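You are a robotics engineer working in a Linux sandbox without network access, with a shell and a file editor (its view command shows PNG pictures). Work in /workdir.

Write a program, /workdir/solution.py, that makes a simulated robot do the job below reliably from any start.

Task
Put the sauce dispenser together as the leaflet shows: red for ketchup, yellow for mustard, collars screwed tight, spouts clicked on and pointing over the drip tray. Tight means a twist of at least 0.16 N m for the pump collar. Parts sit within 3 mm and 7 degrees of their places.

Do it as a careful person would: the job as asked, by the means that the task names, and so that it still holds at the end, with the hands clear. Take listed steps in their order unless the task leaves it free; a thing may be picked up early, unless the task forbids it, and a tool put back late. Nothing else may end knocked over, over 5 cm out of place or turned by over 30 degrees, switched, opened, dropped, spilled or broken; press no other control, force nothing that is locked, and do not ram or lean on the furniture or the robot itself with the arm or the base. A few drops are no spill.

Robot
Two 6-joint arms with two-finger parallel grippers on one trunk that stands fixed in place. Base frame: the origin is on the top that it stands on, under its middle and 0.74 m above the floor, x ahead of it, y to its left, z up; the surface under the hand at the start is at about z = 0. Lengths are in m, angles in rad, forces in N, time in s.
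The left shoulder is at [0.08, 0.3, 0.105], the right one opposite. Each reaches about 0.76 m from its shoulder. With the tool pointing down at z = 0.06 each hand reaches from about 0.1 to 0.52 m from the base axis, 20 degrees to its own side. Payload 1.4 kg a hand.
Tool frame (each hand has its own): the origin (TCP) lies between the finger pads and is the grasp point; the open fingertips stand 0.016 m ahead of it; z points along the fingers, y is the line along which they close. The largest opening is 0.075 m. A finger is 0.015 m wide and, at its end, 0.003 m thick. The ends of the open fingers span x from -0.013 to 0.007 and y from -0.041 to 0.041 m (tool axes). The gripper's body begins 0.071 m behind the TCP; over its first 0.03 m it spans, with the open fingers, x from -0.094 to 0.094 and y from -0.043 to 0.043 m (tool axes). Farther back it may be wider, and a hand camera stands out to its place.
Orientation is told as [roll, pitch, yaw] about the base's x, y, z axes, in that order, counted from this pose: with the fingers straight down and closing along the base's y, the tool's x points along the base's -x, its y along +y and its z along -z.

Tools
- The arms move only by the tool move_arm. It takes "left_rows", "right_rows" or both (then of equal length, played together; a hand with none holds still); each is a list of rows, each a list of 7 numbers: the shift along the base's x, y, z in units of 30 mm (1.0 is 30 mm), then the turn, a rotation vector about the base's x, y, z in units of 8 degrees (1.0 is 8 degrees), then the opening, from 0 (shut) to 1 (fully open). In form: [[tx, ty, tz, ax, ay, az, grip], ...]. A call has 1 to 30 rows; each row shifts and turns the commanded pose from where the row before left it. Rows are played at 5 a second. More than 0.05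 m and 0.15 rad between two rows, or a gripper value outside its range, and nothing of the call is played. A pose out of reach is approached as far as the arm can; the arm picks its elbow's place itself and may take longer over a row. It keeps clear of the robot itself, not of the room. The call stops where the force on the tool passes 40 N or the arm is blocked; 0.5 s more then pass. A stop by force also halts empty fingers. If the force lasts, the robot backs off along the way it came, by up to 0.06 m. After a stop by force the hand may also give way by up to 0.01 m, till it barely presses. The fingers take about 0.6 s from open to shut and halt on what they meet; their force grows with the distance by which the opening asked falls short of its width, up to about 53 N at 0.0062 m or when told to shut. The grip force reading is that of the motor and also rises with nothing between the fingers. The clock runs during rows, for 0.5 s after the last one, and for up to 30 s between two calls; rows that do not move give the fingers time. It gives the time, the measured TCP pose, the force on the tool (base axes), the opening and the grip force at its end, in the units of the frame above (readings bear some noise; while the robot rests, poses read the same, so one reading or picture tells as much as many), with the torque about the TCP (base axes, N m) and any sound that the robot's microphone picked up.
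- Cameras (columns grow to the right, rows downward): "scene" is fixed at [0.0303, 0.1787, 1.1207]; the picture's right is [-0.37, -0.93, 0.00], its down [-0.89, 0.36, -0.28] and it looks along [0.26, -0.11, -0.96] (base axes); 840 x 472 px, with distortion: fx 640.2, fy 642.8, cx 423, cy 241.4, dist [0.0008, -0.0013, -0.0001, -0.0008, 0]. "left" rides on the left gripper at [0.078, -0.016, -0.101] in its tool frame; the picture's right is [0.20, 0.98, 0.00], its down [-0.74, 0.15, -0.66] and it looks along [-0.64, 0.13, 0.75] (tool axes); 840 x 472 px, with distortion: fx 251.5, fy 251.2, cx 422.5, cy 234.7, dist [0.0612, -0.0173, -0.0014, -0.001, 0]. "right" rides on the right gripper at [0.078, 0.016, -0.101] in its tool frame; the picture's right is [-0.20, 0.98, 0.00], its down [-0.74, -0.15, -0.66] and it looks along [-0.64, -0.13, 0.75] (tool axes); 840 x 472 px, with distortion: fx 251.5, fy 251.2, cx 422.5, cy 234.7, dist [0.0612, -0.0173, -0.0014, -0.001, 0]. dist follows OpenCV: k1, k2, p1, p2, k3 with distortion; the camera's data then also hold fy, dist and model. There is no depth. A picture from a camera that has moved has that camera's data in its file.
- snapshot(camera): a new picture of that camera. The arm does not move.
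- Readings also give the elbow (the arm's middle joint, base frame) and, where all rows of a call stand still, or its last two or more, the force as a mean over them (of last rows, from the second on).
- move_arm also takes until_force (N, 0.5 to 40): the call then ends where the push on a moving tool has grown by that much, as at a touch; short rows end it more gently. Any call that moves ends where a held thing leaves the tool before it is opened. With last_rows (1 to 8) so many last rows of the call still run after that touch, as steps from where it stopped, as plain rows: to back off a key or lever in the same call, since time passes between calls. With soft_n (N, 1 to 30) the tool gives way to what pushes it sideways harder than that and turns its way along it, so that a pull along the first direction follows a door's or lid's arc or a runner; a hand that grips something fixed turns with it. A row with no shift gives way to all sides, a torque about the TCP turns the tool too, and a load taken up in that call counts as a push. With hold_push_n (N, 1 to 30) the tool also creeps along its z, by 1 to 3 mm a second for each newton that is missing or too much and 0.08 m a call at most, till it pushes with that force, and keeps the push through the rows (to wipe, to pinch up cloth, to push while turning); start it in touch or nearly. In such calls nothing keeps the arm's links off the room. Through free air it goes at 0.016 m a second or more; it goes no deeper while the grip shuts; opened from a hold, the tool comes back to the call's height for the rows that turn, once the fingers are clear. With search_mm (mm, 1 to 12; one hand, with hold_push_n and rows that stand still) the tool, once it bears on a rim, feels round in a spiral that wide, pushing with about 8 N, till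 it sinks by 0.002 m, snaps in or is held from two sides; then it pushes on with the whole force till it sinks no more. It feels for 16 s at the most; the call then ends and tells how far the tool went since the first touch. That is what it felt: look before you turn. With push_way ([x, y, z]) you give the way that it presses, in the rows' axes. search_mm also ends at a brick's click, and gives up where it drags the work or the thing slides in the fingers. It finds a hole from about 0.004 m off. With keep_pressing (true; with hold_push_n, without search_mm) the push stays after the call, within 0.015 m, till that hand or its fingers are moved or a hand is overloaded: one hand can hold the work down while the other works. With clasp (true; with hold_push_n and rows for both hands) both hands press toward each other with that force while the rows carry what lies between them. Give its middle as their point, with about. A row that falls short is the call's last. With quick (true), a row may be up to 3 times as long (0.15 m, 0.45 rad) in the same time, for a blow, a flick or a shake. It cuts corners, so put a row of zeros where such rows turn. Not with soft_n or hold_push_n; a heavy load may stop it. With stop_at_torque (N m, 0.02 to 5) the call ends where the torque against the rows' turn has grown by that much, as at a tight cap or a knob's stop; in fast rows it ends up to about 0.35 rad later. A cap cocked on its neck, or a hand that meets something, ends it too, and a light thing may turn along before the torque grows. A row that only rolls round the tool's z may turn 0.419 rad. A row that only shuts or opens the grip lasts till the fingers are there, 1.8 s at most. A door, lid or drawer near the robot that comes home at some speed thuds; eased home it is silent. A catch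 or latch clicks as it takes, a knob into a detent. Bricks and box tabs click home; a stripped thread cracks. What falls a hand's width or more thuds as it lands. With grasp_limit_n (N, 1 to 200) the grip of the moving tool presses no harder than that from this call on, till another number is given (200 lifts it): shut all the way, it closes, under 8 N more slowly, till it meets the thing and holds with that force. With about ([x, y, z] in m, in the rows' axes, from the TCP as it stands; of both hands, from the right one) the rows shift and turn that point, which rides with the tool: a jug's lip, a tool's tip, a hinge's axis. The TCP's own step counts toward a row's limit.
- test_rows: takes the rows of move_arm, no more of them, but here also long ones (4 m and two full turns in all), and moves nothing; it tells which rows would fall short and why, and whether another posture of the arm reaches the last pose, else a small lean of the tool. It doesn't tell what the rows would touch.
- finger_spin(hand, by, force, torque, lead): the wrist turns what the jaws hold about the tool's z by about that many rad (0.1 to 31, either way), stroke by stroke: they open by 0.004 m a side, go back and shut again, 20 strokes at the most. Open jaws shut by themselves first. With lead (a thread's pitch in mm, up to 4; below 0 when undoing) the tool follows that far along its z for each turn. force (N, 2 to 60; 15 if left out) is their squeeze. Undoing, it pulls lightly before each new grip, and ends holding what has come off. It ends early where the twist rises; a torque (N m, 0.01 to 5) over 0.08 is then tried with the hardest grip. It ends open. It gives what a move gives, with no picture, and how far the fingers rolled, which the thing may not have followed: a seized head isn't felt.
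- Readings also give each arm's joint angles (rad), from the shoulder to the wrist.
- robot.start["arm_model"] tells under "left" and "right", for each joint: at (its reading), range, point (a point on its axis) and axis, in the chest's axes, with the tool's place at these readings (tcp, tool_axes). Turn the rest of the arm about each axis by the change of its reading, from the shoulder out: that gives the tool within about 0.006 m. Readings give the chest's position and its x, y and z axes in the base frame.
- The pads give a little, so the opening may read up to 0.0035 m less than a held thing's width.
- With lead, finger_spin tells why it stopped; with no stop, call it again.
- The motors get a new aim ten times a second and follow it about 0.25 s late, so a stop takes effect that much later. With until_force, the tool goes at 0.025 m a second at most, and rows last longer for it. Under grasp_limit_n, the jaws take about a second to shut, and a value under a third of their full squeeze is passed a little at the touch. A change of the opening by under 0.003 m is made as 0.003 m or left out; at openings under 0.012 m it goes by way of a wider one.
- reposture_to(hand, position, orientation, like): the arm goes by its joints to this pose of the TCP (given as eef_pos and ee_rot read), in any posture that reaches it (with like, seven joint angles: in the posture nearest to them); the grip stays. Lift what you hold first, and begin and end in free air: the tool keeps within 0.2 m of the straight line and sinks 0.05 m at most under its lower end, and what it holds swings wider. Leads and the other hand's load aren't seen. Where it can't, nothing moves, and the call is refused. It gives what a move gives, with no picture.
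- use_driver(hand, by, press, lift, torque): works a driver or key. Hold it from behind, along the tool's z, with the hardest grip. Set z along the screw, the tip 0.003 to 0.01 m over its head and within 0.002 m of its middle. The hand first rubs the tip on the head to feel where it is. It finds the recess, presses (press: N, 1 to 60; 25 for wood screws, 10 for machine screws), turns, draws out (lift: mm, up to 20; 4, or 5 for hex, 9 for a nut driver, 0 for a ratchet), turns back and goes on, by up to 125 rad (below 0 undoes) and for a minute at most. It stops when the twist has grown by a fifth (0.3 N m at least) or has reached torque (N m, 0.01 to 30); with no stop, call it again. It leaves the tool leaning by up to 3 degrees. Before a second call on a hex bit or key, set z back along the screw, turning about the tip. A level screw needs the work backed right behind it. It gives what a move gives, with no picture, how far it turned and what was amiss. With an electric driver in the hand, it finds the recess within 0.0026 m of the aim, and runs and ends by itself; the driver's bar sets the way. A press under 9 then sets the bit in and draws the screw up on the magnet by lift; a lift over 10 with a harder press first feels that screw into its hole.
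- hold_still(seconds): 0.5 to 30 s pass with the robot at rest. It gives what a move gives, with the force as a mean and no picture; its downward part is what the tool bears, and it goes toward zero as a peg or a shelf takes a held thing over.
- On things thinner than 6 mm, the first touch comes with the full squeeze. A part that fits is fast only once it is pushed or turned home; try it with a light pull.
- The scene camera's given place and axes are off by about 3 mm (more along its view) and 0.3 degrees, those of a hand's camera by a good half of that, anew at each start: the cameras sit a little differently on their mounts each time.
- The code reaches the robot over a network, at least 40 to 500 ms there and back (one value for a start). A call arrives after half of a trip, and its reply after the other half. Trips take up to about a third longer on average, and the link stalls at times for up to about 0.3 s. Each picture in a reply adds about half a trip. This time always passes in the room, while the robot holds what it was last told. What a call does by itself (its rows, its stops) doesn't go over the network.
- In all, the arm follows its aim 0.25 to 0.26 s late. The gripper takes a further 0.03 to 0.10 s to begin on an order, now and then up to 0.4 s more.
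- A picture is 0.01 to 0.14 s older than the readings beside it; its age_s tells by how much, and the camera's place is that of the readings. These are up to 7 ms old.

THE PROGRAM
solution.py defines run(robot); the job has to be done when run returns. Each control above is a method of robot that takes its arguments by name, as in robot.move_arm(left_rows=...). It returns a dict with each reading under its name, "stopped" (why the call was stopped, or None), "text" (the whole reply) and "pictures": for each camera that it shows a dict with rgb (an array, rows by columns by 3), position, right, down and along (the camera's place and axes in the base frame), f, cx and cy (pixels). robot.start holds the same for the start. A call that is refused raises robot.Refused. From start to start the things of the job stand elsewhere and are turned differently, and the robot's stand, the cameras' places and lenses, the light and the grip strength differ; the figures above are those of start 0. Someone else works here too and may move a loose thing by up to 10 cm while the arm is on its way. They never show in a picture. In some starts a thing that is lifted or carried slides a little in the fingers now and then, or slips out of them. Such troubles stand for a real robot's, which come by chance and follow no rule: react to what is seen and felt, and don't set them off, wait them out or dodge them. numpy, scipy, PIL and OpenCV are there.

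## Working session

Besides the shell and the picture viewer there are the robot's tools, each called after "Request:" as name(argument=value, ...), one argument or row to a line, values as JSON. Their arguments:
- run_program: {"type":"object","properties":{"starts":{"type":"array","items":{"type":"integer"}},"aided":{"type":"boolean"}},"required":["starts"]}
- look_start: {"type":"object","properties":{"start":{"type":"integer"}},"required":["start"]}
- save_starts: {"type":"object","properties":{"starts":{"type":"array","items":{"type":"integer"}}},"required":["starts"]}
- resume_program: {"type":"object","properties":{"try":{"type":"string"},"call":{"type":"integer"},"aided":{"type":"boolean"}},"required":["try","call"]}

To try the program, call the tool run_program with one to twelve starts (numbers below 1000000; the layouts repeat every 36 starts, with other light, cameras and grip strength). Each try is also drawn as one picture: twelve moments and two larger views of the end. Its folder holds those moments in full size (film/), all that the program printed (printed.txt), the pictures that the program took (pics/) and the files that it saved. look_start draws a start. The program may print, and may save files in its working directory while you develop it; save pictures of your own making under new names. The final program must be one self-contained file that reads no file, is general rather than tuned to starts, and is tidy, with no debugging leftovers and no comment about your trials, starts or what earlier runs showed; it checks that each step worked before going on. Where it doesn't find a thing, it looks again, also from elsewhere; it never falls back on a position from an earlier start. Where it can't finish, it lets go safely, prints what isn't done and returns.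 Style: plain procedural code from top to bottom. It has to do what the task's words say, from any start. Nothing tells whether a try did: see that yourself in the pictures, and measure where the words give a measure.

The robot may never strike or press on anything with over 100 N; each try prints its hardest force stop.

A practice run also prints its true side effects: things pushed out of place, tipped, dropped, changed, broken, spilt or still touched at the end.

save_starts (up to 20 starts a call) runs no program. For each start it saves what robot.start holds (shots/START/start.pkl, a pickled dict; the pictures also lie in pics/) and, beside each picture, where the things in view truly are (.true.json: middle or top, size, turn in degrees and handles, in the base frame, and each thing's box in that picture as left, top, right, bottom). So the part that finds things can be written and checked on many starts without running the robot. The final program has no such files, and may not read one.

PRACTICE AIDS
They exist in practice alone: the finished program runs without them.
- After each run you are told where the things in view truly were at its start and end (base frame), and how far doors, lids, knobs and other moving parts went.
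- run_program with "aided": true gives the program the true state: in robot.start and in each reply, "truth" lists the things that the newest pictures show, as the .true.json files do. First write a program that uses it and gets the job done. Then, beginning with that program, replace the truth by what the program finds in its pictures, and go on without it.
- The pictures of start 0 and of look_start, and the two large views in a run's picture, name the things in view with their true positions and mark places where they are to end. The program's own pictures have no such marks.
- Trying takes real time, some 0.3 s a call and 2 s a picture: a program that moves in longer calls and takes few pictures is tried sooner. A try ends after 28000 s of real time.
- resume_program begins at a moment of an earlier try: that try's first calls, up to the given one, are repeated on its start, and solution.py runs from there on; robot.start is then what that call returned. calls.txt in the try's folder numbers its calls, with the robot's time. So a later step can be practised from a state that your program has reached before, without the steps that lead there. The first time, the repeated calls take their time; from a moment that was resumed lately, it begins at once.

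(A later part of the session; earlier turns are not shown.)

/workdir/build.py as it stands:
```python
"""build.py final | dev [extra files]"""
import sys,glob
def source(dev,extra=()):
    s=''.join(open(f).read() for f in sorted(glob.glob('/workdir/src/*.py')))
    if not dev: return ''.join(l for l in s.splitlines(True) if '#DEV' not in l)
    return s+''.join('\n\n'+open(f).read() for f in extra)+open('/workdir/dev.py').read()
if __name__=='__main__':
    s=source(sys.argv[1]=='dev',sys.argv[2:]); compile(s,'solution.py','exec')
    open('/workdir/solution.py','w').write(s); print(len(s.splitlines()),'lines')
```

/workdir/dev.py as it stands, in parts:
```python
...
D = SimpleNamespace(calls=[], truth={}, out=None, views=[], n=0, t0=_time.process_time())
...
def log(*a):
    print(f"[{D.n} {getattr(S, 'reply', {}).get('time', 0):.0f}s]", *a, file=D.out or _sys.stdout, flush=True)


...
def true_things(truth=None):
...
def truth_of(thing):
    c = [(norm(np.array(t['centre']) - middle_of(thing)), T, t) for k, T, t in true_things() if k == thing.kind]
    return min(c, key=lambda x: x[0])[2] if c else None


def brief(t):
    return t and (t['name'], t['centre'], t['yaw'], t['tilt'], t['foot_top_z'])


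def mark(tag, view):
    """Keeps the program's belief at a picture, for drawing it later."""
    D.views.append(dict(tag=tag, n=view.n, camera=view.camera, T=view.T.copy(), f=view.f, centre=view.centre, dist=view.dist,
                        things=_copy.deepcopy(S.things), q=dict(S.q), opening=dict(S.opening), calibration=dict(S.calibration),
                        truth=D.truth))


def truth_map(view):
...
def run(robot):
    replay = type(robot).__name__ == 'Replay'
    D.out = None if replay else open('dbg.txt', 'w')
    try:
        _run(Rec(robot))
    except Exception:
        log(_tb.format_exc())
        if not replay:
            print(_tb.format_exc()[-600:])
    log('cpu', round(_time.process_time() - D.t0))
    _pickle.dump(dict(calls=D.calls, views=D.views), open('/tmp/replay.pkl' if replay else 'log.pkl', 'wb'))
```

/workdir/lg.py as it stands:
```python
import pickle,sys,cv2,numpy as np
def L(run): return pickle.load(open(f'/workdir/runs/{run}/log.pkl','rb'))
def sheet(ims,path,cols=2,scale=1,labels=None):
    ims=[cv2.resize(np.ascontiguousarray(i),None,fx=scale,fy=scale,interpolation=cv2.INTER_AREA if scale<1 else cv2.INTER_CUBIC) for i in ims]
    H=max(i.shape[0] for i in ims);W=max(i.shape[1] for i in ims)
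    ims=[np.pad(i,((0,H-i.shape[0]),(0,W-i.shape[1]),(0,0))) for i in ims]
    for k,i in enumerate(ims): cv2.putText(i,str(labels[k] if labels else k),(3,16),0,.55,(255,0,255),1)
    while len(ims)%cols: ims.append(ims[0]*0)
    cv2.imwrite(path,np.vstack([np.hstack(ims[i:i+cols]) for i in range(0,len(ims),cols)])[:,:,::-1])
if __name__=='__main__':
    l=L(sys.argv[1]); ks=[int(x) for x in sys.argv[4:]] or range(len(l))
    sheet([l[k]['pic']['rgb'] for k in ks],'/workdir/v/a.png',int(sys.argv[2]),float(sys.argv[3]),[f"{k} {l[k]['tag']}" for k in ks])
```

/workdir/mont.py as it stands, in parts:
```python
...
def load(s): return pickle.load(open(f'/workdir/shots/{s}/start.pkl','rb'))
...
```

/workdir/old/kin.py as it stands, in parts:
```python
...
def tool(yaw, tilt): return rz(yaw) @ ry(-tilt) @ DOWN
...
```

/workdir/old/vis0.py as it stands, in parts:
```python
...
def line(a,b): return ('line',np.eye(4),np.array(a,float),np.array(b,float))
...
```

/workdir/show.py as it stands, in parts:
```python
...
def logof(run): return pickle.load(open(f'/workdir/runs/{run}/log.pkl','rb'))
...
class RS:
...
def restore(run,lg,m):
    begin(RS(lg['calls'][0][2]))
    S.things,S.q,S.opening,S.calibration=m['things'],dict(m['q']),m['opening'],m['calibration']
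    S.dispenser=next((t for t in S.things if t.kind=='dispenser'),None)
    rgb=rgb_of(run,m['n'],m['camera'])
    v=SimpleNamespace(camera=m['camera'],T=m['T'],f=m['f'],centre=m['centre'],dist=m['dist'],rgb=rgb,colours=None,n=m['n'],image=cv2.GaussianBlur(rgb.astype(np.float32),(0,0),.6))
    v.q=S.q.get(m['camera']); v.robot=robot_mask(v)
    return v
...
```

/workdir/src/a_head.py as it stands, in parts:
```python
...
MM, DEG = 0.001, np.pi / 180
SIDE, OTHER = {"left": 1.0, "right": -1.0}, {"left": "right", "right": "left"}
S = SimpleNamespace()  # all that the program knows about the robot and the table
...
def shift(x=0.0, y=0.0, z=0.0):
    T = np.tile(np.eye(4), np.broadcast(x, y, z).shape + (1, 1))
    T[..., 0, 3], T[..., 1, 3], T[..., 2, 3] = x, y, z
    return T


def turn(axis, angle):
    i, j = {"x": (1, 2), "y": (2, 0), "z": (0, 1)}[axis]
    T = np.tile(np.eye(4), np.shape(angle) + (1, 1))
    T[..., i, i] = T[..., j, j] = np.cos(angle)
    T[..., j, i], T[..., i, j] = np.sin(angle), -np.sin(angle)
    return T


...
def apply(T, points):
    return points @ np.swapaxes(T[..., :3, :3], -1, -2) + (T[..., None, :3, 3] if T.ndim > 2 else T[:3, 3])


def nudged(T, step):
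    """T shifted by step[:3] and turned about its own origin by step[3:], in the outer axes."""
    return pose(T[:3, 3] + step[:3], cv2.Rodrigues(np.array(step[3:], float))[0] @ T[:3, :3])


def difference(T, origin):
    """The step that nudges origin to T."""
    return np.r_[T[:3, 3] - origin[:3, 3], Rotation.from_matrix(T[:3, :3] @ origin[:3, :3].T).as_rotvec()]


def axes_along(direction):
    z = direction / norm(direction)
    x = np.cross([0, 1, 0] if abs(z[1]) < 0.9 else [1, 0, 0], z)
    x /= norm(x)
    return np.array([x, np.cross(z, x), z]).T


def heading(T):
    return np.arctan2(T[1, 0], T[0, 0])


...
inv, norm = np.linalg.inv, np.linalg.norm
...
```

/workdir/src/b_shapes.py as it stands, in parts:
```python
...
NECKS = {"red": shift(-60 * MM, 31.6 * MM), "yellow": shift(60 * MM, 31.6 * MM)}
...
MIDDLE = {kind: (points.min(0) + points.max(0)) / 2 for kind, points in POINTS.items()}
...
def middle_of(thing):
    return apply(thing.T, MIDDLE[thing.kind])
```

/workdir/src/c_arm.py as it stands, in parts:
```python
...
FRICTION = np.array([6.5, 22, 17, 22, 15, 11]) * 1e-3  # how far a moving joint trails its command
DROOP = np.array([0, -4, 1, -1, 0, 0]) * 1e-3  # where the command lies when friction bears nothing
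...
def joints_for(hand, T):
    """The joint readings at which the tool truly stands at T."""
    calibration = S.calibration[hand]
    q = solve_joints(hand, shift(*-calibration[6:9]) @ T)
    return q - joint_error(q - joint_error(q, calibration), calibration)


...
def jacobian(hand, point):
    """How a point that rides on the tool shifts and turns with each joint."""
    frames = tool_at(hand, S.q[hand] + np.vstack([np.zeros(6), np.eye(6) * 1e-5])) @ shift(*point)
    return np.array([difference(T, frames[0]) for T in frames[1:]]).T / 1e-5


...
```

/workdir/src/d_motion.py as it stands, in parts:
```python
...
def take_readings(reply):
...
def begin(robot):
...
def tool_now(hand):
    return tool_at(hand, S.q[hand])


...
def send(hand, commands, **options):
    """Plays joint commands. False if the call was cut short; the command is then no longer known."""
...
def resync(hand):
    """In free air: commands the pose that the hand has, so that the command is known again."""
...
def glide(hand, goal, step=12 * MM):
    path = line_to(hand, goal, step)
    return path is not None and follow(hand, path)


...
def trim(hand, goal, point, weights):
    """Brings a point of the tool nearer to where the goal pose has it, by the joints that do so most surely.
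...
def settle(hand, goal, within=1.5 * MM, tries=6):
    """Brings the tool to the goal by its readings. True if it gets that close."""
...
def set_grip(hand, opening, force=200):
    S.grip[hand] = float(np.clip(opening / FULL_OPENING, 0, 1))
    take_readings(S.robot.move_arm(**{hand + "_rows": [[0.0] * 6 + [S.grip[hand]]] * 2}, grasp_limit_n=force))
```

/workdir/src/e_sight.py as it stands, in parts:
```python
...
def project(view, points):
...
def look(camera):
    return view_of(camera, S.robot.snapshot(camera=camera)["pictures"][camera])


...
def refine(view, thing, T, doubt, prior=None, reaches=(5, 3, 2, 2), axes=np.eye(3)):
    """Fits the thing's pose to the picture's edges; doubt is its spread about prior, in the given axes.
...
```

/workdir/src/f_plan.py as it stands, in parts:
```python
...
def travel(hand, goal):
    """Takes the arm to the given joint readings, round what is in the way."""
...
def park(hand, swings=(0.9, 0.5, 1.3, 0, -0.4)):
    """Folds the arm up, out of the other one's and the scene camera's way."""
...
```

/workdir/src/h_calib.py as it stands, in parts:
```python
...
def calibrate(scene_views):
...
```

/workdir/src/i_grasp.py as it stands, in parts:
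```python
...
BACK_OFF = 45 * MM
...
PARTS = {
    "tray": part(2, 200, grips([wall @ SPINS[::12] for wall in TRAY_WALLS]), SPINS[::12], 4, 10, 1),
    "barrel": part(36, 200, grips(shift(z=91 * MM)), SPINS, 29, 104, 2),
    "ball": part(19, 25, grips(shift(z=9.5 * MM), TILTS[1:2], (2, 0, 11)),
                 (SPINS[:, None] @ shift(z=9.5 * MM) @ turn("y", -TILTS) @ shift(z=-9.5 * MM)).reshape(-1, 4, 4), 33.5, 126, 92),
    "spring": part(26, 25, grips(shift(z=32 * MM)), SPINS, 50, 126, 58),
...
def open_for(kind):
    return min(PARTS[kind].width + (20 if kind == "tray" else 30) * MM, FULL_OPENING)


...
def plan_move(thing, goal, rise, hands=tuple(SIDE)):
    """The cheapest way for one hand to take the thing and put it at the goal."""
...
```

View /workdir/v/a.png

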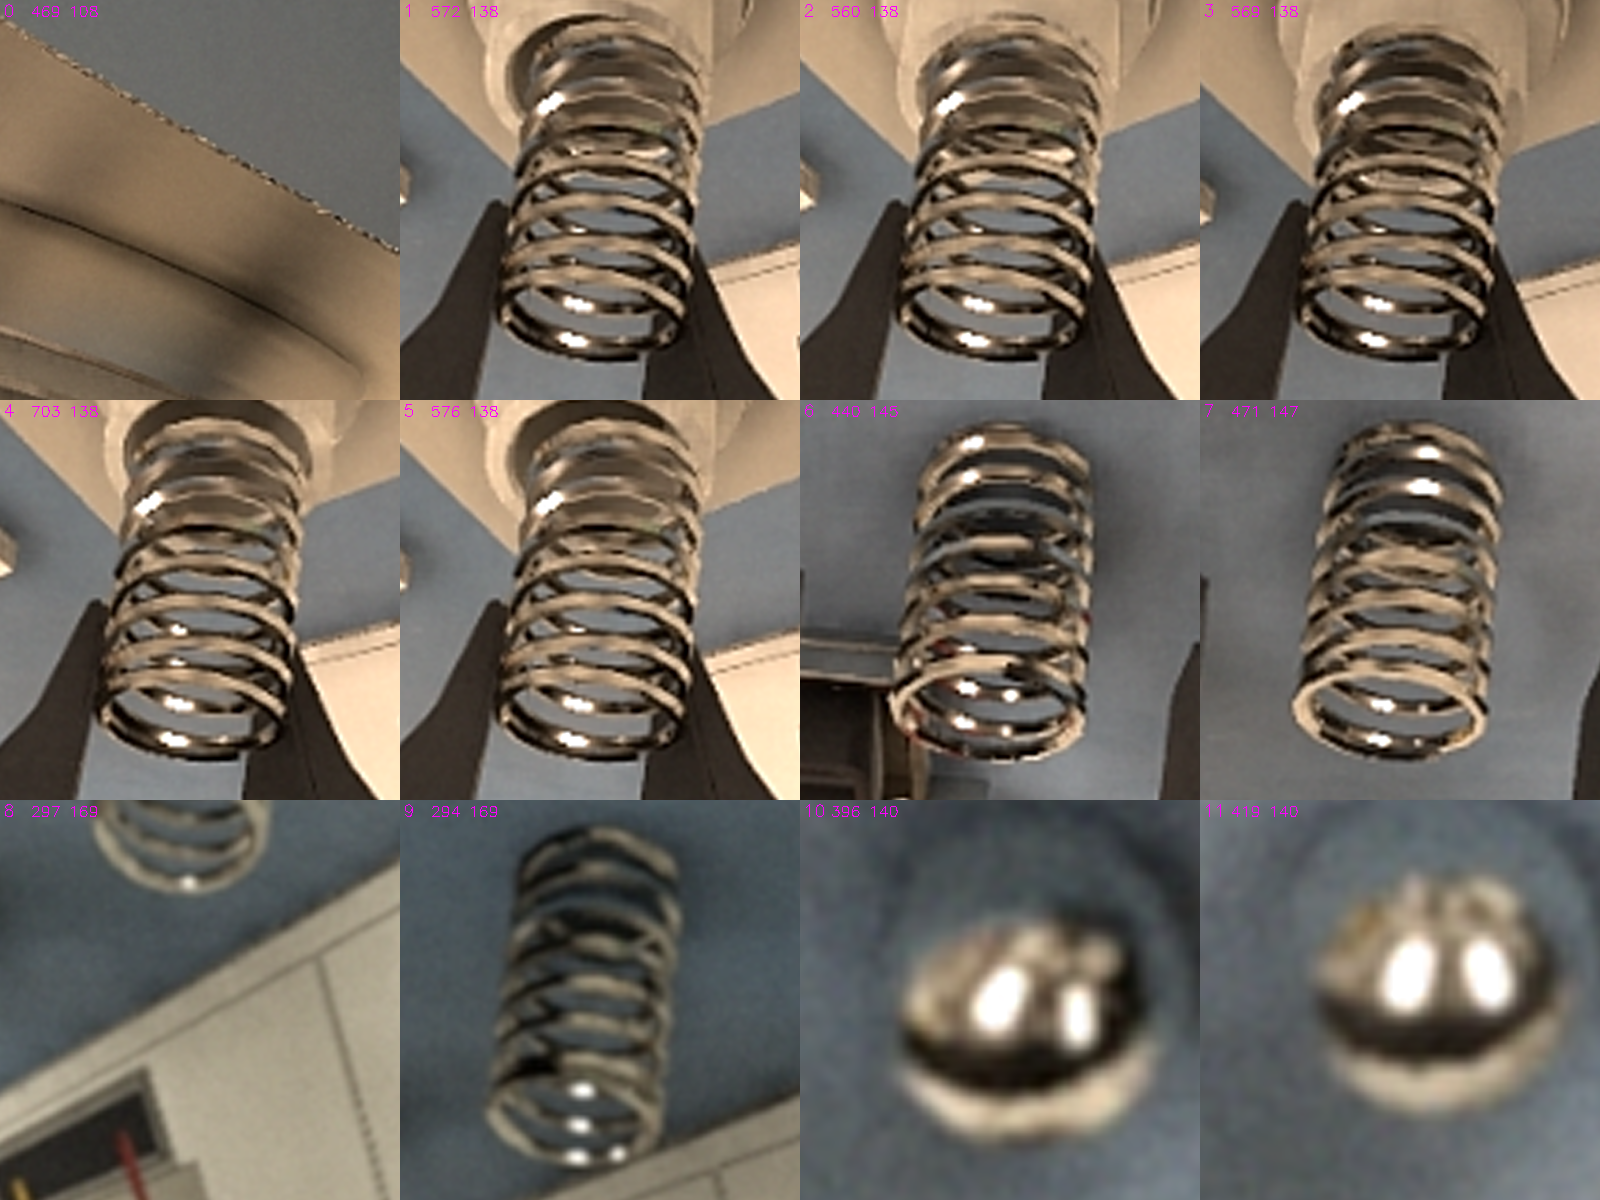

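```bash
cd /workdir && cat > hx.py <<'E'
from show import *
from scipy.optimize import minimize
def helix(p,n=240):
    R,r,turns,dead,phase=p
    a=np.linspace(0,abs(turns),n)
    live=abs(turns)-2*dead
    z=r+(40-2*r)*np.clip((a-dead)/live,0,1)
    ang=np.sign(turns)*a*2*np.pi+phase
    return np.c_[R*np.cos(ang),R*np.sin(ang),z]*MM
if __name__=='__main__':
  ims=[]
  for run,n in (('012_start21',440),('012_start21',471),('012_start21',703),('012_start21',476),('009_start4',294),('012_start21',449)):
    lg=logof(run); m=[m for m in lg['views'] if m['n']==n][-1]; v=restore(run,lg,m)
    tt=[(norm(np.array(t['centre'])-v.T[:3,3]),T,t) for k,T,t in true_things(m['truth']) if k=='spring']
    d,T,t=min(tt,key=lambda x:x[0]); print(n,t['centre'],t['yaw'],t['tilt'],t['foot_top_z'])
    u=project(v,np.array(t['centre'])); sc=7; size=620
    im=cv2.warpAffine(np.clip(v.rgb*1.4,0,255).astype(np.uint8),np.array([[sc,0,size/2-50-sc*u[0]],[0,sc,size/2-sc*u[1]]]),(size-100,size),flags=cv2.INTER_LANCZOS4)
    for k,col in ((0,(255,0,0)),(1,(0,255,0))):
        p=np.array([[0,0,0.04],[0.013*(k==0),0.013*(k==1),0.04]])
        w=(project(v,apply(T,p))-u)*sc+[size/2-50,size/2]
        cv2.line(im,tuple(w[0].astype(int)),tuple(w[1].astype(int)),col,1)
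    ims.append(im)
  sheet(ims,'v/a.png',3)
E
python hx.py
```

```text
440 [0.192, 0.181, 0.02] 172.0 0 [0.0, 0.04]
471 [0.439, 0.239, 0.02] 16.0 0 [0.0, 0.04]
703 [0.344, 0.01, 0.155] 0.0 4 [0.134, 0.176]
476 [0.439, 0.239, 0.053] 16.0 0 [0.032, 0.073]
294 [0.549, 0.047, 0.02] -149.0 0 [0.0, 0.04]
449 [0.191, 0.183, 0.053] 172.0 0 [0.033, 0.074]
```

View /workdir/v/a.png

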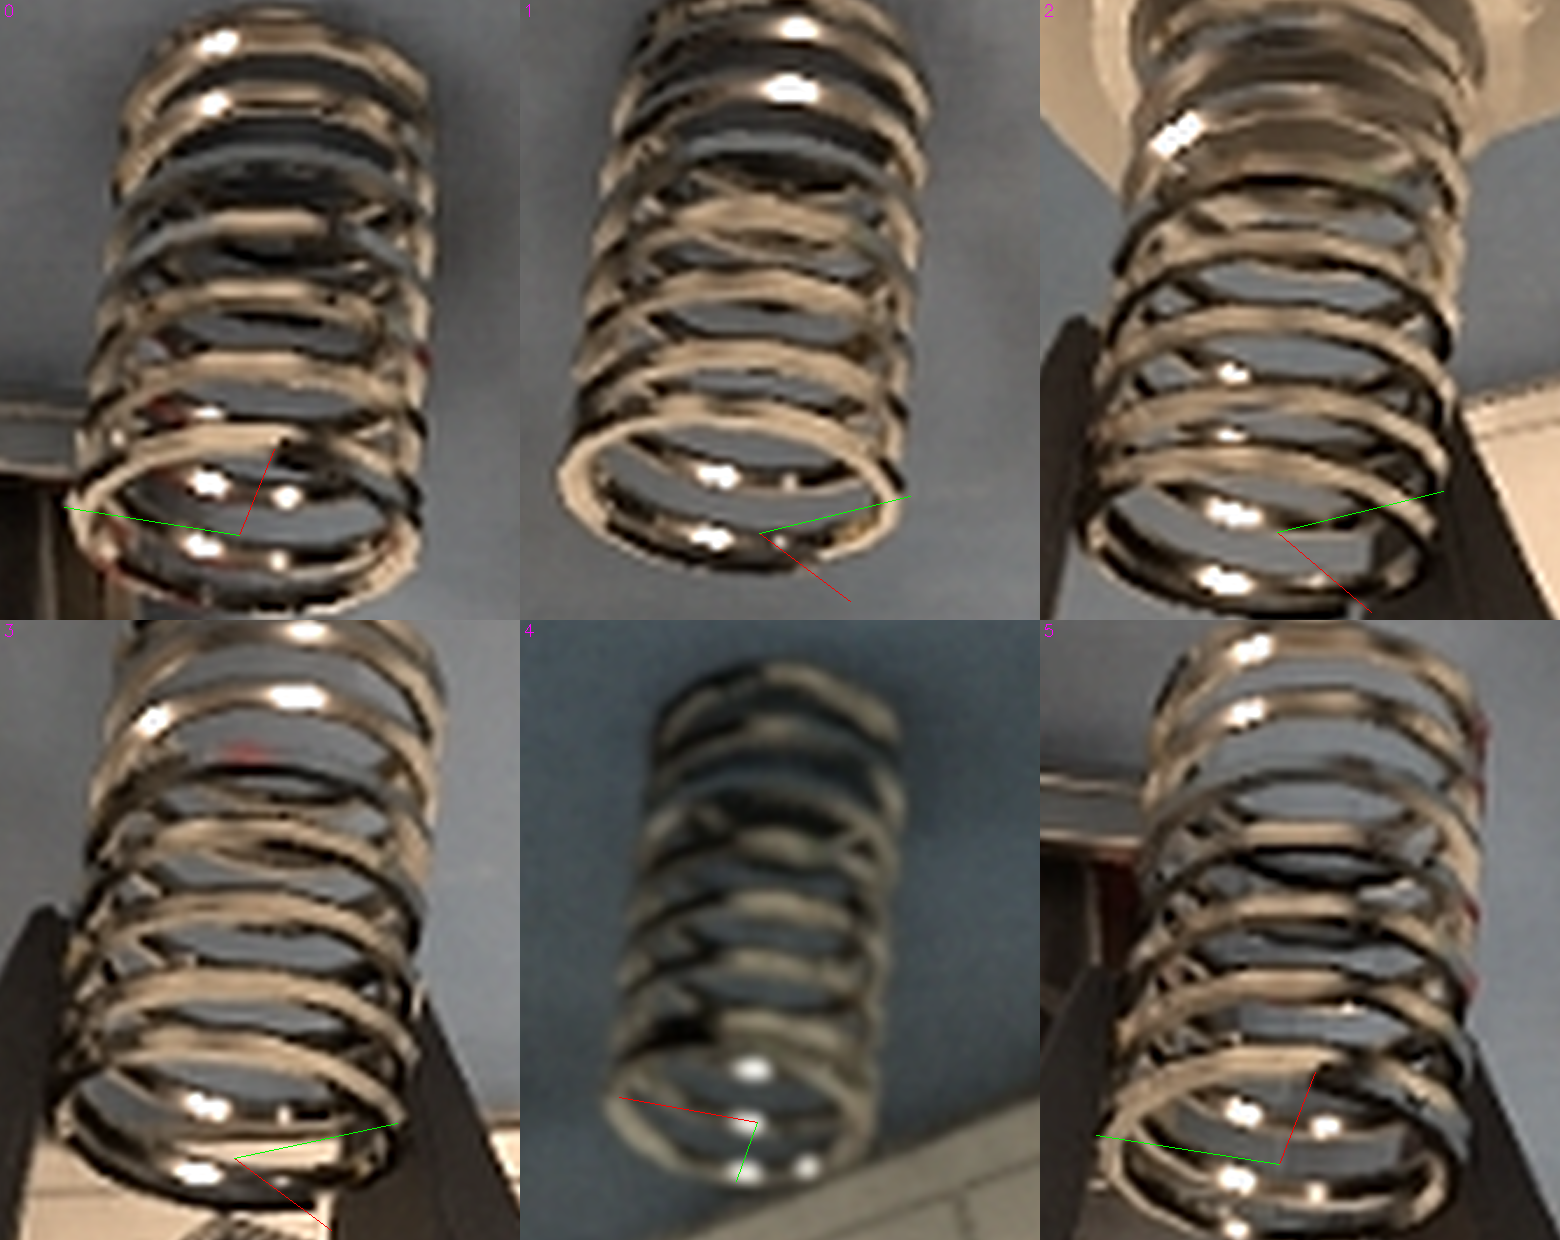

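```bash
cd /workdir && cat > hx.py <<'E'
from show import *
from scipy.optimize import minimize
def coil(R,r,turns,dead,p0,z0=None,n=24):
    a=(np.arange(abs(turns)*n)+.5)/n; N=abs(turns); z0=r if z0 is None else z0
    z=np.interp(a,[0,dead,N-dead,N],[z0,z0+dead*p0,40-z0-dead*p0,40-z0])
    ang=np.sign(turns)*(a-N)*2*np.pi
    return np.c_[R*np.cos(ang),R*np.sin(ang),z]*MM, r*MM
def sil(C,r,eye):
    t=np.gradient(C,axis=0); n=np.cross(t,eye-C); n/=norm(n,axis=1,keepdims=True)
    return np.vstack([C+r*n,C-r*n]),np.vstack([t,t])
V=[]
for run,n in (('012_start21',440),('012_start21',471),('012_start21',703),('012_start21',476),('012_start21',449),('009_start4',294)):
    lg=logof(run); m=[m for m in lg['views'] if m['n']==n][-1]; v=restore(run,lg,m)
    d,T,t=min([(norm(np.array(t['centre'])-v.T[:3,3]),T,t) for k,T,t in true_things(m['truth']) if k=='spring'],key=lambda x:x[0])
    v.gx,v.gy=(cv2.Sobel(v.image,-1,*d,ksize=1)/2 for d in ((1,0),(0,1)))
    V.append((v,T))
V[2]=(V[2][0],nudged(V[2][1],np.array([0,0,.001,0,0,0])))
def merit(v,T,C,r):
    eye=apply(inv(T),v.T[:3,3]); P,t=sil(C,r,eye)
    front=np.tile((C[:,:2]@eye[:2]>0)|(C[:,2]>.030),2)
    P,t=P[front],t[front]
    u=project(v,apply(T,P)); w=project(v,apply(T,P+t*.1))-u; L=norm(w,axis=1); nn=w[:,::-1]*[1,-1]/L[:,None]
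    g=u[None].astype(np.float32)
    gx,gy=cv2.remap(v.gx,g,None,cv2.INTER_LINEAR)[0],cv2.remap(v.gy,g,None,cv2.INTER_LINEAR)[0]
    return (np.sqrt(norm(gx*nn[:,:1]+gy*nn[:,1:],axis=1)+1)*L).sum()/L.sum()
def best(v,T,C,r):
    ray=T[:3,3]-v.T[:3,3]; A=axes_along(ray)
    f=lambda x:-merit(v,nudged(T,np.r_[A@x[:3]*MM,x[3]*DEG,x[4]*DEG,0]),C,r)+.002*(x[3]**2+x[4]**2)+.004*x[2]**2
    x0=min((np.array([a,b,0,0,0.]) for a in np.arange(-3,3.1,.5) for b in np.arange(-3,3.1,.5)),key=f)
    o=minimize(f,x0,method='Powell',options=dict(xtol=.05,ftol=1e-4)); return -o.fun,o.x
if __name__=='__main__':
  for turns in (7,-7,6,-6,8,-8,6.5,7.5):
    for dead,p0 in ((1,2),(.75,0),(.5,0),(0.01,0),(1,0)):
        C,r=coil(12,1,turns,dead,p0)
        res=[best(v,T,C,r) for v,T in V[:5]]
        print(turns,dead,p0,np.round([a for a,b in res],2),round(np.mean([a for a,b in res]),3),flush=True)
E
time python hx.py
```

```text
7 1 2 [4.72 4.84 4.67 4.63 4.74] 4.72
7 0.75 0 [4.6  4.57 4.65 4.57 4.36] 4.551
7 0.5 0 [4.7  4.92 4.61 4.66 4.42] 4.662
7 0.01 0 [4.61 4.54 4.7  4.71 4.42] 4.595
7 1 0 [4.7  4.73 4.79 4.62 4.51] 4.671
-7 1 2 [4.51 4.55 4.64 4.54 4.41] 4.53
-7 0.75 0 [4.62 4.64 4.48 4.52 4.41] 4.535
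-7 0.5 0 [4.5  4.56 4.47 4.64 4.34] 4.503
-7 0.01 0 [4.48 4.56 4.54 4.64 4.36] 4.517
-7 1 0 [4.68 4.57 4.47 4.48 4.52] 4.544
6 1 2 [4.81 4.66 4.67 4.67 4.5 ] 4.663
6 0.75 0 [4.8  4.77 4.58 4.8  4.35] 4.661
6 0.5 0 [4.52 4.53 4.57 4.7  4.46] 4.555
6 0.01 0 [4.49 4.75 4.78 4.58 4.62] 4.644
6 1 0 [4.63 4.75 4.73 4.55 4.52] 4.637
-6 1 2 [4.62 4.78 4.57 4.65 4.43] 4.609
-6 0.75 0 [4.62 4.59 4.54 4.59 4.43] 4.553
-6 0.5 0 [4.48 4.58 4.48 4.57 4.34] 4.488
-6 0.01 0 [4.68 4.46 4.43 4.56 4.48] 4.522
-6 1 0 [4.55 4.56 4.61 4.6  4.41] 4.547
8 1 2 [4.84 4.8  4.66 4.69 4.4 ] 4.681
8 0.75 0 [4.95 5.01 4.7  4.86 4.64] 4.83
8 0.5 0 [4.78 4.74 4.64 4.62 4.41] 4.638
8 0.01 0 [4.48 4.55 4.53 4.6  4.36] 4.503
8 1 0 [4.6  4.65 4.67 4.54 4.5 ] 4.592
-8 1 2 [4.62 4.53 4.52 4.55 4.46] 4.535
-8 0.75 0 [4.69 4.53 4.55 4.53 4.52] 4.563
-8 0.5 0 [4.47 4.58 4.43 4.55 4.38] 4.48
-8 0.01 0 [4.48 4.4  4.45 4.52 4.39] 4.447
-8 1 0 [4.6  4.55 4.56 4.54 4.62] 4.575
6.5 1 2 [4.63 4.71 4.59 4.65 4.57] 4.63
6.5 0.75 0 [4.68 4.68 4.64 4.6  4.41] 4.6
6.5 0.5 0 [4.38 4.64 4.61 4.62 4.54] 4.559
6.5 0.01 0 [5.02 4.78 4.61 4.59 4.68] 4.737
6.5 1 0 [4.68 4.89 4.75 4.73 4.51] 4.714
7.5 1 2 [4.86 5.11 4.71 4.72 4.61] 4.8
7.5 0.75 0 [4.84 4.71 4.72 4.81 4.52] 4.722
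7.5 0.5 0 [4.93 4.76 4.63 4.64 4.63] 4.716
7.5 0.01 0 [4.58 4.52 4.56 4.73 4.33] 4.545
7.5 1 0 [4.71 4.55 4.7  4.73 4.51] 4.641
real	0m27.687s
user	0m27.244s
sys	0m0.160s
```

```bash
cd /workdir && cat > hx2.py <<'E'
from hx import *
VV=V[:5]
def run_from(p):
    p=np.array(p,float)
    for it in range(3):
        C,r=coil(*p); xs=[best(v,T,C,r)[1] for v,T in VV]
        def f(y):
            C,r=coil(*(p+y[:6]*[.3,.15,.1,.1,.5,.3]))
            s=0
            for k,((v,T),x) in enumerate(zip(VV,xs)):
                A=axes_along(T[:3,3]-v.T[:3,3]); x=x+np.r_[y[6+2*k:8+2*k]*.3,0,0,0]
                s+=merit(v,nudged(T,np.r_[A@x[:3]*MM,x[3]*DEG,x[4]*DEG,0]),C,r)
            return -s/len(VV)
        o=minimize(f,np.zeros(6+2*len(VV)),method='Powell',options=dict(xtol=.05,ftol=1e-4)); p=p+o.x[:6]*[.3,.15,.1,.1,.5,.3]
    print(p,-o.fun,[x[:3].round(1) for x in xs],flush=True); return -o.fun,p,xs
R=[run_from(p) for p in ((12,1,8,.75,0.1,1),(12,1,7.5,1,2,1),(12,1,6.5,.1,2,1),(12,1,7,1,2,1),(12,1,8,1,2,1))]
_,p,xs=max(R,key=lambda r:r[0]); C,r=coil(*p); ims=[]
for (v,T),x in zip(VV,xs):
    A=axes_along(T[:3,3]-v.T[:3,3]); T=nudged(T,np.r_[A@x[:3]*MM,x[3]*DEG,x[4]*DEG,0])
    u=project(v,apply(T,MIDDLE['spring'])); sc=7; size=660
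    im=cv2.warpAffine(np.clip(v.rgb*1.4,0,255).astype(np.uint8),np.array([[sc,0,260-sc*u[0]],[0,sc,size/2-sc*u[1]]]),(520,size),flags=cv2.INTER_LANCZOS4)
    for w in (project(v,apply(T,C))-u)*sc+[260,size/2]: cv2.circle(im,tuple(w.round().astype(int)),2,(0,255,0),-1)
    ims.append(im)
sheet(ims,'v/a.png',3)
E
time python hx2.py
```

```text
[12.021  0.905  8.     0.788  0.291  1.   ] 4.879984639248306 [array([-0.6,  0.3,  0.1]), array([ 2.8, -1.8, -0.2]), array([ 0.5, -1. , -0. ]), array([ 1.3, -0.7,  1.3]), array([-0.4,  0.1, -0.8])]
[11.999  0.971  7.499  0.97   1.97   0.997] 4.768019982507321 [array([-1.5,  0.7,  0.4]), array([ 1.4, -2. ,  2. ]), array([-1.4, -2.6, -0.6]), array([-1. , -1.5,  0.2]), array([-1.7,  0. ,  1. ])]
[12.     1.     6.5    0.1    1.999  1.   ] 4.7335845459356705 [array([0.5, 0.4, 1.8]), array([ 1.6, -2.3,  2.7]), array([ 1.1, -0.2, -0.1]), array([-1.1, -0.3,  0.6]), array([0.6, 0.1, 0.8])]
[12.  1.  7.  1.  2.  1.] 4.739813464189197 [array([-2.2,  0.6,  2.2]), array([ 2.1, -2.1,  1.5]), array([-0.1, -1.7,  1.3]), array([-0.8, -0. ,  2.9]), array([-1.7,  0.6,  1.4])]
[12.     0.833  7.997  1.047  1.875  1.018] 4.816528747615693 [array([-0.7,  0.3, -1.6]), array([ 2.7, -1.5, -0.6]), array([ 0.1, -1.3,  0.7]), array([ 1.2, -0.9,  0.4]), array([-0.5, -0.8, -1.6])]
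real	0m32.729s
user	0m31.984s
sys	0m0.169s
```

View /workdir/v/a.png

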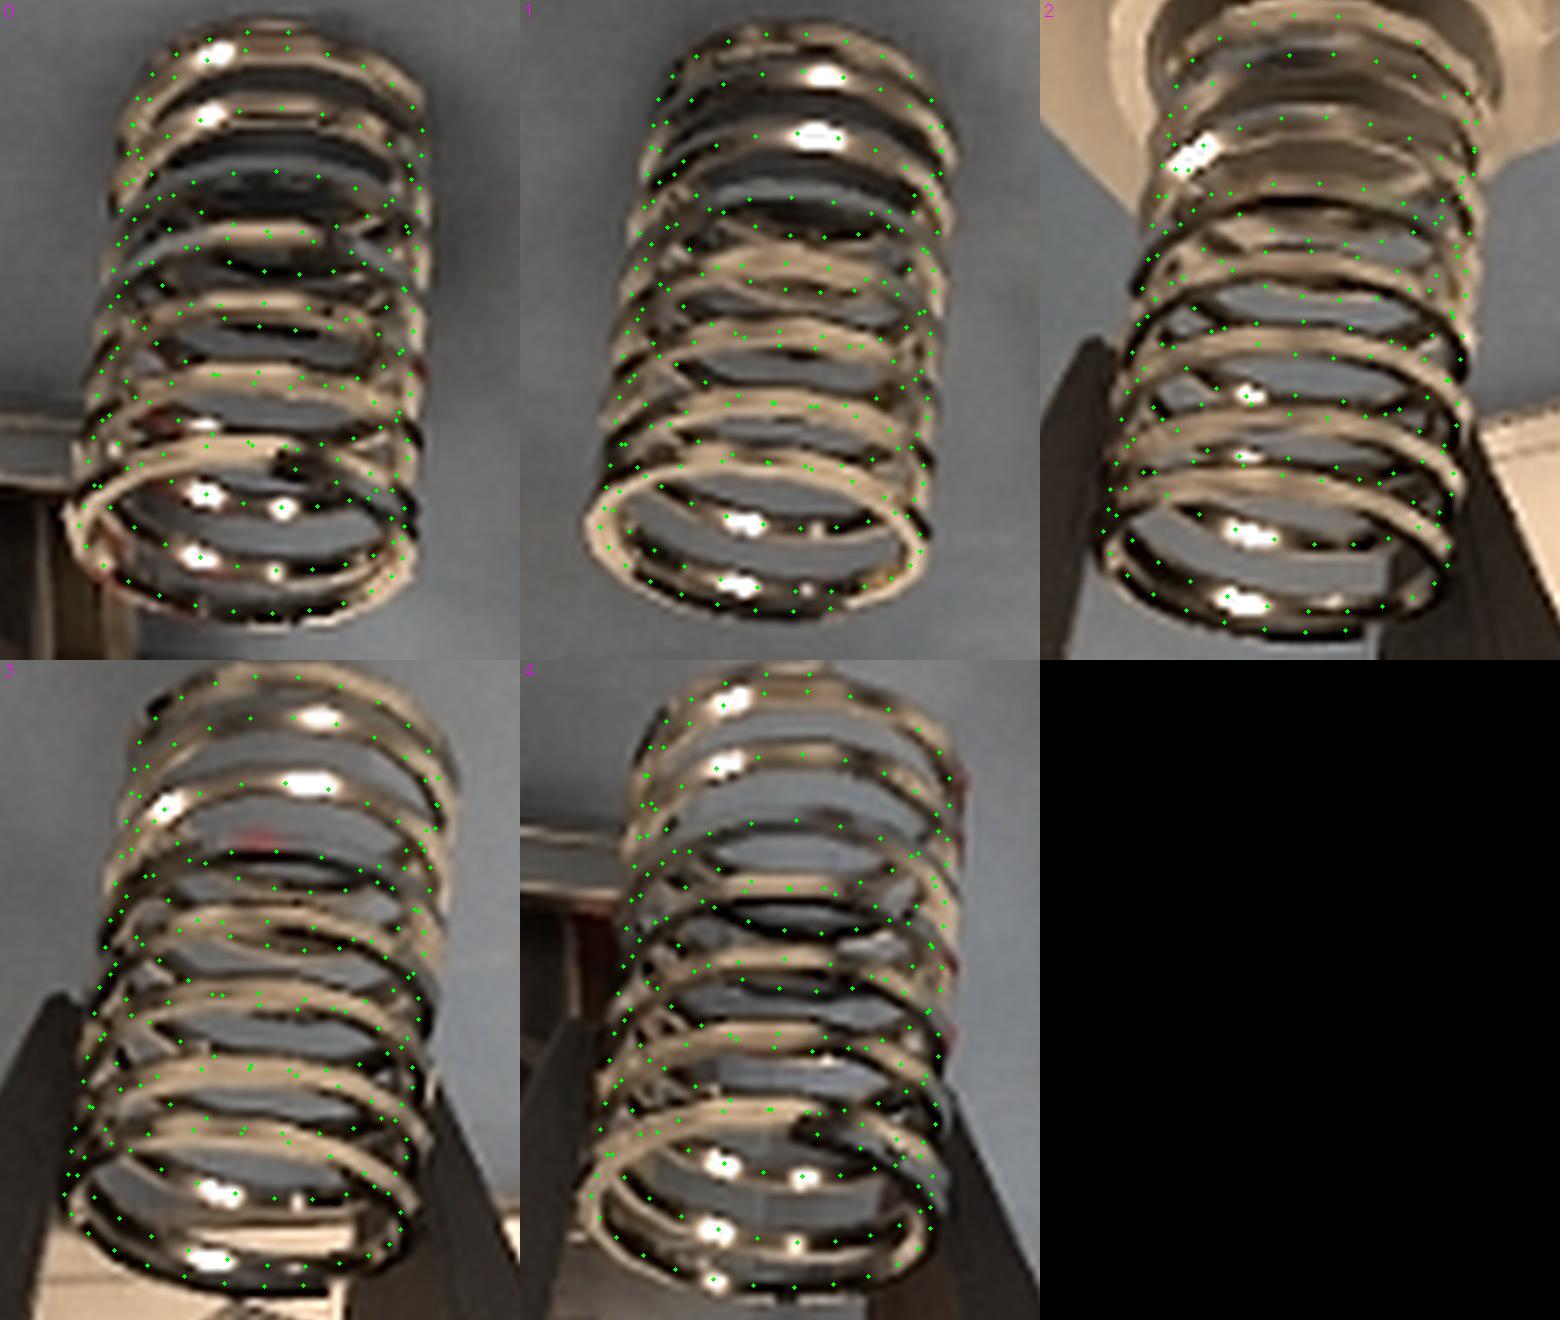

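```bash
cd /workdir && cat >> dev.py <<'E'


def resume(robot, run, n):
    """Takes up the state that an earlier try had at its call n."""
    lg = _pickle.load(open(f'/workdir/runs/{run}/log.pkl', 'rb'))
    first = lg.get('first') or lg['calls'][0][2]
    begin(SimpleNamespace(start=first))
    D.first, D.n, S.robot = first, n, robot
    m = [m for m in lg['views'] if m['n'] <= n][-1]
    S.things, S.calibration = m['things'], m['calibration']
    S.dispenser = next(t for t in S.things if t.kind == 'dispenser')
    for k, v in m.get('extra', {}).items():
        setattr(S, k, v)
    for h in SIDE:
        rows = [c[1][h + '_rows'] for c in lg['calls'] if c[0] == 'move_arm' and h + '_rows' in c[1] and isinstance(c[2], dict) and c[2].get('n', 0) <= n]
        S.grip[h] = m.get('grip', {}).get(h, 1.0)
        S.held[h] = next((t for t in S.things if t.state == 'held' and m.get('held', {}).get(h)), None)
    take_readings(robot.hold_still(seconds=0.5))
    S.command = dict(S.q)
    D.truth = m['truth']
E
python - <<'E'
s=open('/workdir/dev.py').read()
s=s.replace("truth=D.truth))","truth=D.truth, grip=dict(S.grip), held={h: bool(t) for h, t in S.held.items()},\n                        extra={k: _copy.deepcopy(getattr(S, k)) for k in ('room', 'scene_error', 'kick')}))")
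s=s.replace("dict(calls=D.calls, views=D.views)","dict(calls=D.calls, views=D.views, first=getattr(D, 'first', None))")
s=s.replace("""        rows = [c[1][h + '_rows'] for c in lg['calls'] if c[0] == 'move_arm' and h + '_rows' in c[1] and isinstance(c[2], dict) and c[2].get('n', 0) <= n]\n""","")
open('/workdir/dev.py','w').write(s)
s=open('/workdir/show.py').read()
s=s.replace("begin(RS(lg['calls'][0][2]))","begin(RS(lg.get('first') or lg['calls'][0][2]))")
open('/workdir/show.py','w').write(s)
E
cp exp.py exp_old.py
cat > exp.py <<'E'
def truth_fix(thing, view=None):
    t=truth_of(thing); d=truth_of(S.dispenser)
    off=middle_of(S.dispenser)-d['centre'] if d and thing.state=='held' else np.zeros(3)
    thing.T=shift(*(t['centre']+off-middle_of(thing)))@thing.T

def see_loose(hand, thing, tag):
    view = look(hand)
    if thing.kind=='spring': truth_fix(thing)
    else:
        T, match = refine(view, thing, thing.T, [5*MM,5*MM,1*MM,.3*DEG,.3*DEG,5*DEG], reaches=(8,5,3,2,2))
        log('  see', tag, thing.kind, round(match,2), difference(T, thing.T)[:3]/MM, 'truth err', (apply(T,MIDDLE[thing.kind])-truth_of(thing)['centre'])/MM)
        thing.T = T
    mark(tag, view)

def see_held(view, thing):
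    hand=view.camera; tool=tool_now(hand)
    if thing.kind=='spring':
        was=thing.T; truth_fix(thing); T=nudged(was,difference(thing.T,was)*.5); match=1
    else: T, match = refine(view, thing, thing.T, [1.5*MM]*3+[.5*DEG,2*DEG,.5*DEG], prior=tool@thing.taken, axes=tool[:3,:3], reaches=(5,3,2,2))
    thing.T, thing.in_hand = T, inv(tool)@T
    d=difference(inv(tool)@T,thing.taken)
    return f"held {match:.2f} {d[:3]/MM} {d[4]/DEG:.1f} te {(middle_of(thing)-truth_of(thing)['centre'])/MM} tilt {truth_of(thing)['tilt']}"

def see_dispenser(view):
    d=S.dispenser
    T, match = refine(view, d, d.T, [3*MM,3*MM,2*MM,.4*DEG,.4*DEG,.5*DEG], prior=shift(*d.T[:2,3])@turn('z',heading(d.T)), reaches=(10,6,4,2,2))
    d.T=T
    for t in S.things:
        if t.state=='fitted': t.T=T@t.seat
    return f"disp {match:.2f} te {(middle_of(d)-truth_of(d)['centre'])/MM}"

def pick(plan, thing):
    hand, how = plan.hand, PARTS[thing.kind]
    park(OTHER[hand])
    set_grip(hand, open_for(thing.kind))
    assert travel(hand, joints_for(hand, thing.T @ plan.hold @ shift(z=-BACK_OFF)))
    see_loose(hand, thing, 'pre')
    settle(hand, thing.T @ plan.hold @ shift(z=-BACK_OFF), within=4*MM)
    glide(hand, thing.T @ plan.hold @ shift(z=-2*MM))
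    log('  arrived', difference(thing.T @ plan.hold,tool_now(hand))[:3]/MM)
    see_loose(hand, thing, 'at')
    log('  settle', settle(hand, thing.T @ plan.hold), difference(thing.T @ plan.hold,tool_now(hand))[:3]/MM)
    set_grip(hand, 0, 200)
    log('  closed', S.opening[hand], S.reply[hand+'_grasp_force'])
    assert S.opening[hand]>how.width-.005
    in_hand = inv(tool_now(hand)) @ thing.T
    off = apply(in_hand, plan.hold[:3,3])
    in_hand = shift(y=-off[1]) @ in_hand
    thing.in_hand = thing.taken = in_hand; thing.state='held'; S.held[hand]=thing
    glide(hand, shift(z=35*MM) @ tool_now(hand))
    view=look(hand); log('  ',see_held(view, thing)); mark('lifted', view)

def release(hand):
    thing=S.held[hand]
    set_grip(hand, open_for(thing.kind))
    S.held[hand]=None; thing.state='fitted'
    if not S.synced[hand]: resync(hand)
    glide(hand, tool_now(hand) @ shift(z=-BACK_OFF))

def fit(thing, seat, offsets=(), search=False, keep=False):
    how=PARTS[thing.kind]
    up = how.entry-how.seat-how.release+25*MM
    plan=plan_move(thing, S.dispenser.T@seat@shift(z=how.seat+how.release), up)
    hand=plan.hand
    log('PLAN',thing.kind,hand,round(plan.cost,2),'tilt',np.arccos(-plan.put[2,2])/DEG, joints_for(hand,plan.put))
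    if not np.isfinite(plan.cost): return
    pick(plan, thing)
    spun = inv(S.dispenser.T@seat@shift(z=how.seat+how.release)) @ plan.put @ inv(plan.hold)
    foot=lambda: thing.in_hand@inv(spun)
    out=np.r_[plan.put[:2,2],0]; out/=norm(out)+1e-9; across=np.cross([0,0,1],out)
    where=lambda: (lambda d: np.array([d@out,d@across,d[2]])/MM)((tool_now(hand)@foot())[:3,3]-(S.dispenser.T@seat@shift(z=how.entry))[:3,3])
    goal=lambda z,off=np.zeros(3): shift(*off)@S.dispenser.T@seat@shift(z=z)@inv(foot())
    assert travel(hand, joints_for(hand, goal(how.entry+18*MM)))
    view=look(hand); log('  ',see_dispenser(view),see_held(view,thing),where()); mark('high',view)
    for o in list(offsets)+[(0,0,0)]:
        off=(o[0]*out+o[1]*across)*MM
        glide(hand,goal(how.entry+7*MM,off))
        for k in range(14):
            view=look(hand); txt=see_dispenser(view),see_held(view,thing); mark('hover',view)
            arc=jacobian(hand,foot()[:3,3])[:3,1]; slope=arc/arc[2]
            W=np.diag([1,1,.2]+[.09 if thing.kind=='tray' else .015]*3); W[:2,2]=-slope[:2]
            g=shift(*slope*4*MM)@goal(how.entry,off)
            e=W@difference(g@foot(),tool_now(hand)@foot())
            if norm(e[:2])<.5*MM and norm(e[2:])<.9*MM: break
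            trim(hand,g,foot()[:3,3],W)
        log('  ',k,*txt)
        w0=where(); tr=[]
        for k in range(4):
            send(hand,[S.q[hand]+DROOP+np.eye(6)[1]*(FRICTION[1]+(.012 if k<3 else .02))]*2); tr.append(round(float(where()[2]),1))
            if where()[2]<-6: break
        view=look(hand); txt=see_dispenser(view),see_held(view,thing); mark('down',view)
        log('  OFFSET',o,'from',w0,'to',where(),tr,*txt)
        if o[2] and where()[2]>-4:
            t=S.reply['time']
            take_readings(S.robot.move_arm(**{hand+'_rows':[[0]*6+[0]]*5},hold_push_n=5,search_mm=o[2],push_way=[0,0,-1]))
            view=look(hand); txt=see_dispenser(view),see_held(view,thing); mark('searched',view)
            log('  SEARCHED',where(),round(S.reply['time']-t),S.reply[hand+'_force'],*txt)
            resync(hand)
        if o!=(0,0,0): glide(hand,shift(z=(9-where()[2])*MM)@tool_now(hand))
    for k in range(10):
        z=where()[2]*MM+how.entry; left=z-how.seat-how.release
        if left<1.5*MM: break
        glide(hand,goal(z-min(left,12*MM)),5*MM); log('    lower',where(),S.reply[hand+'_force'])
        if z-(where()[2]*MM+how.entry)<.3*min(left,12*MM): log('  BLOCKED'); break
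    view=look(hand); log('  ',see_dispenser(view),see_held(view,thing)); mark('lowered',view)
    log('LOWERED',brief(truth_of(thing)))
    thing.seat=seat@shift(z=how.seat)
    if keep: return hand
    release(hand); thing.T=S.dispenser.T@thing.seat
    view=look(hand); log('  ',see_dispenser(view)); mark('left',view)
    log('RESULT',brief(truth_of(thing)))

def start(robot):
    begin(robot)
    truth_map(None)
    for h in SIDE: park(h)
    calibrate([look('scene')])

def run(robot):
    resume(robot,'012_start21',433)
    O=[(3,0,5),(-3,0,5),(0,3,5),(0,-3,5),(1.5,0,5),(-1.5,0,5),(0,1.5,5),(0,-1.5,5)]
    for kind in ('spring','plunger'):
        for c,t in zip(NECKS,[t for t in S.things if t.kind==kind]):
            fit(t,NECKS[c],O if c=='yellow' else ())
E
python build.py dev exp.py
```

```text
1207 lines
```

Request:
resume_program(
  try="012_start21",
  call=433,
  aided=true,
)

```text
start 21: the program ran to its end; ended at 900 s after 395 calls; force stops 0; side effects: none; picture: runs/013_start21/film.png
truly, at the start (base frame, m): sauce dispenser middle [0.317, 0.068, 0.052], turned -91.0 degrees; drip tray middle [0.469, 0.403, 0.011], turned 102.0 degrees; pump barrel middle [0.15, 0.023, 0.049], turned -12.0 degrees; valve ball middle [0.448, -0.044, 0.01], turned 118.0 degrees; pump spring middle [0.192, 0.181, 0.02], turned 172.0 degrees; pump plunger middle [0.323, -0.182, 0.04], turned -66.0 degrees; pump barrel middle [0.408, -0.111, 0.049], turned -60.0 degrees; valve ball middle [0.515, -0.234, 0.01], turned -29.0 degrees; pump spring middle [0.439, 0.239, 0.02], turned 16.0 degrees; pump plunger middle [0.444, 0.13, 0.04], turned -131.0 degrees; pump collar middle [0.138, 0.42, 0.02], turned -161.0 degrees; pump spout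 middle [0.25, 0.293, 0.015], turned 177.0 degrees; pump collar middle [0.217, -0.119, 0.02], turned 94.0 degrees; pump spout middle [0.462, -0.323, 0.015], turned 95.0 degrees; ball rest middle [0.43, -0.21, 0.007], turned -90.0 degrees; leaflet middle [0.658, 0.093, 0.133], turned -92.0 degrees
truly, at the end (base frame, m): sauce dispenser middle [0.318, 0.068, 0.052], turned -91.0 degrees; drip tray middle [0.266, 0.065, 0.019], turned 89.0 degrees; pump barrel middle [0.35, 0.128, 0.078], turned 31.0 degrees; pump plunger middle [0.351, 0.129, 0.135], turned -46.0 degrees; pump barrel middle [0.348, 0.008, 0.078], turned -44.0 degrees; pump plunger middle [0.347, 0.009, 0.135], turned -134.0 degrees; pump collar middle [0.138, 0.42, 0.02], turned -161.0 degrees; pump spout middle [0.25, 0.293, 0.015], turned 177.0 degrees; pump collar middle [0.217, -0.119, 0.02], turned 94.0 degrees; pump spout middle [0.462, -0.323, 0.015], turned 95.0 degrees; ball rest middle [0.43, -0.21, 0.007], turned -90.0 degrees; leaflet middle [0.658, 0.093, 0.133], turned -92.0 degrees
```

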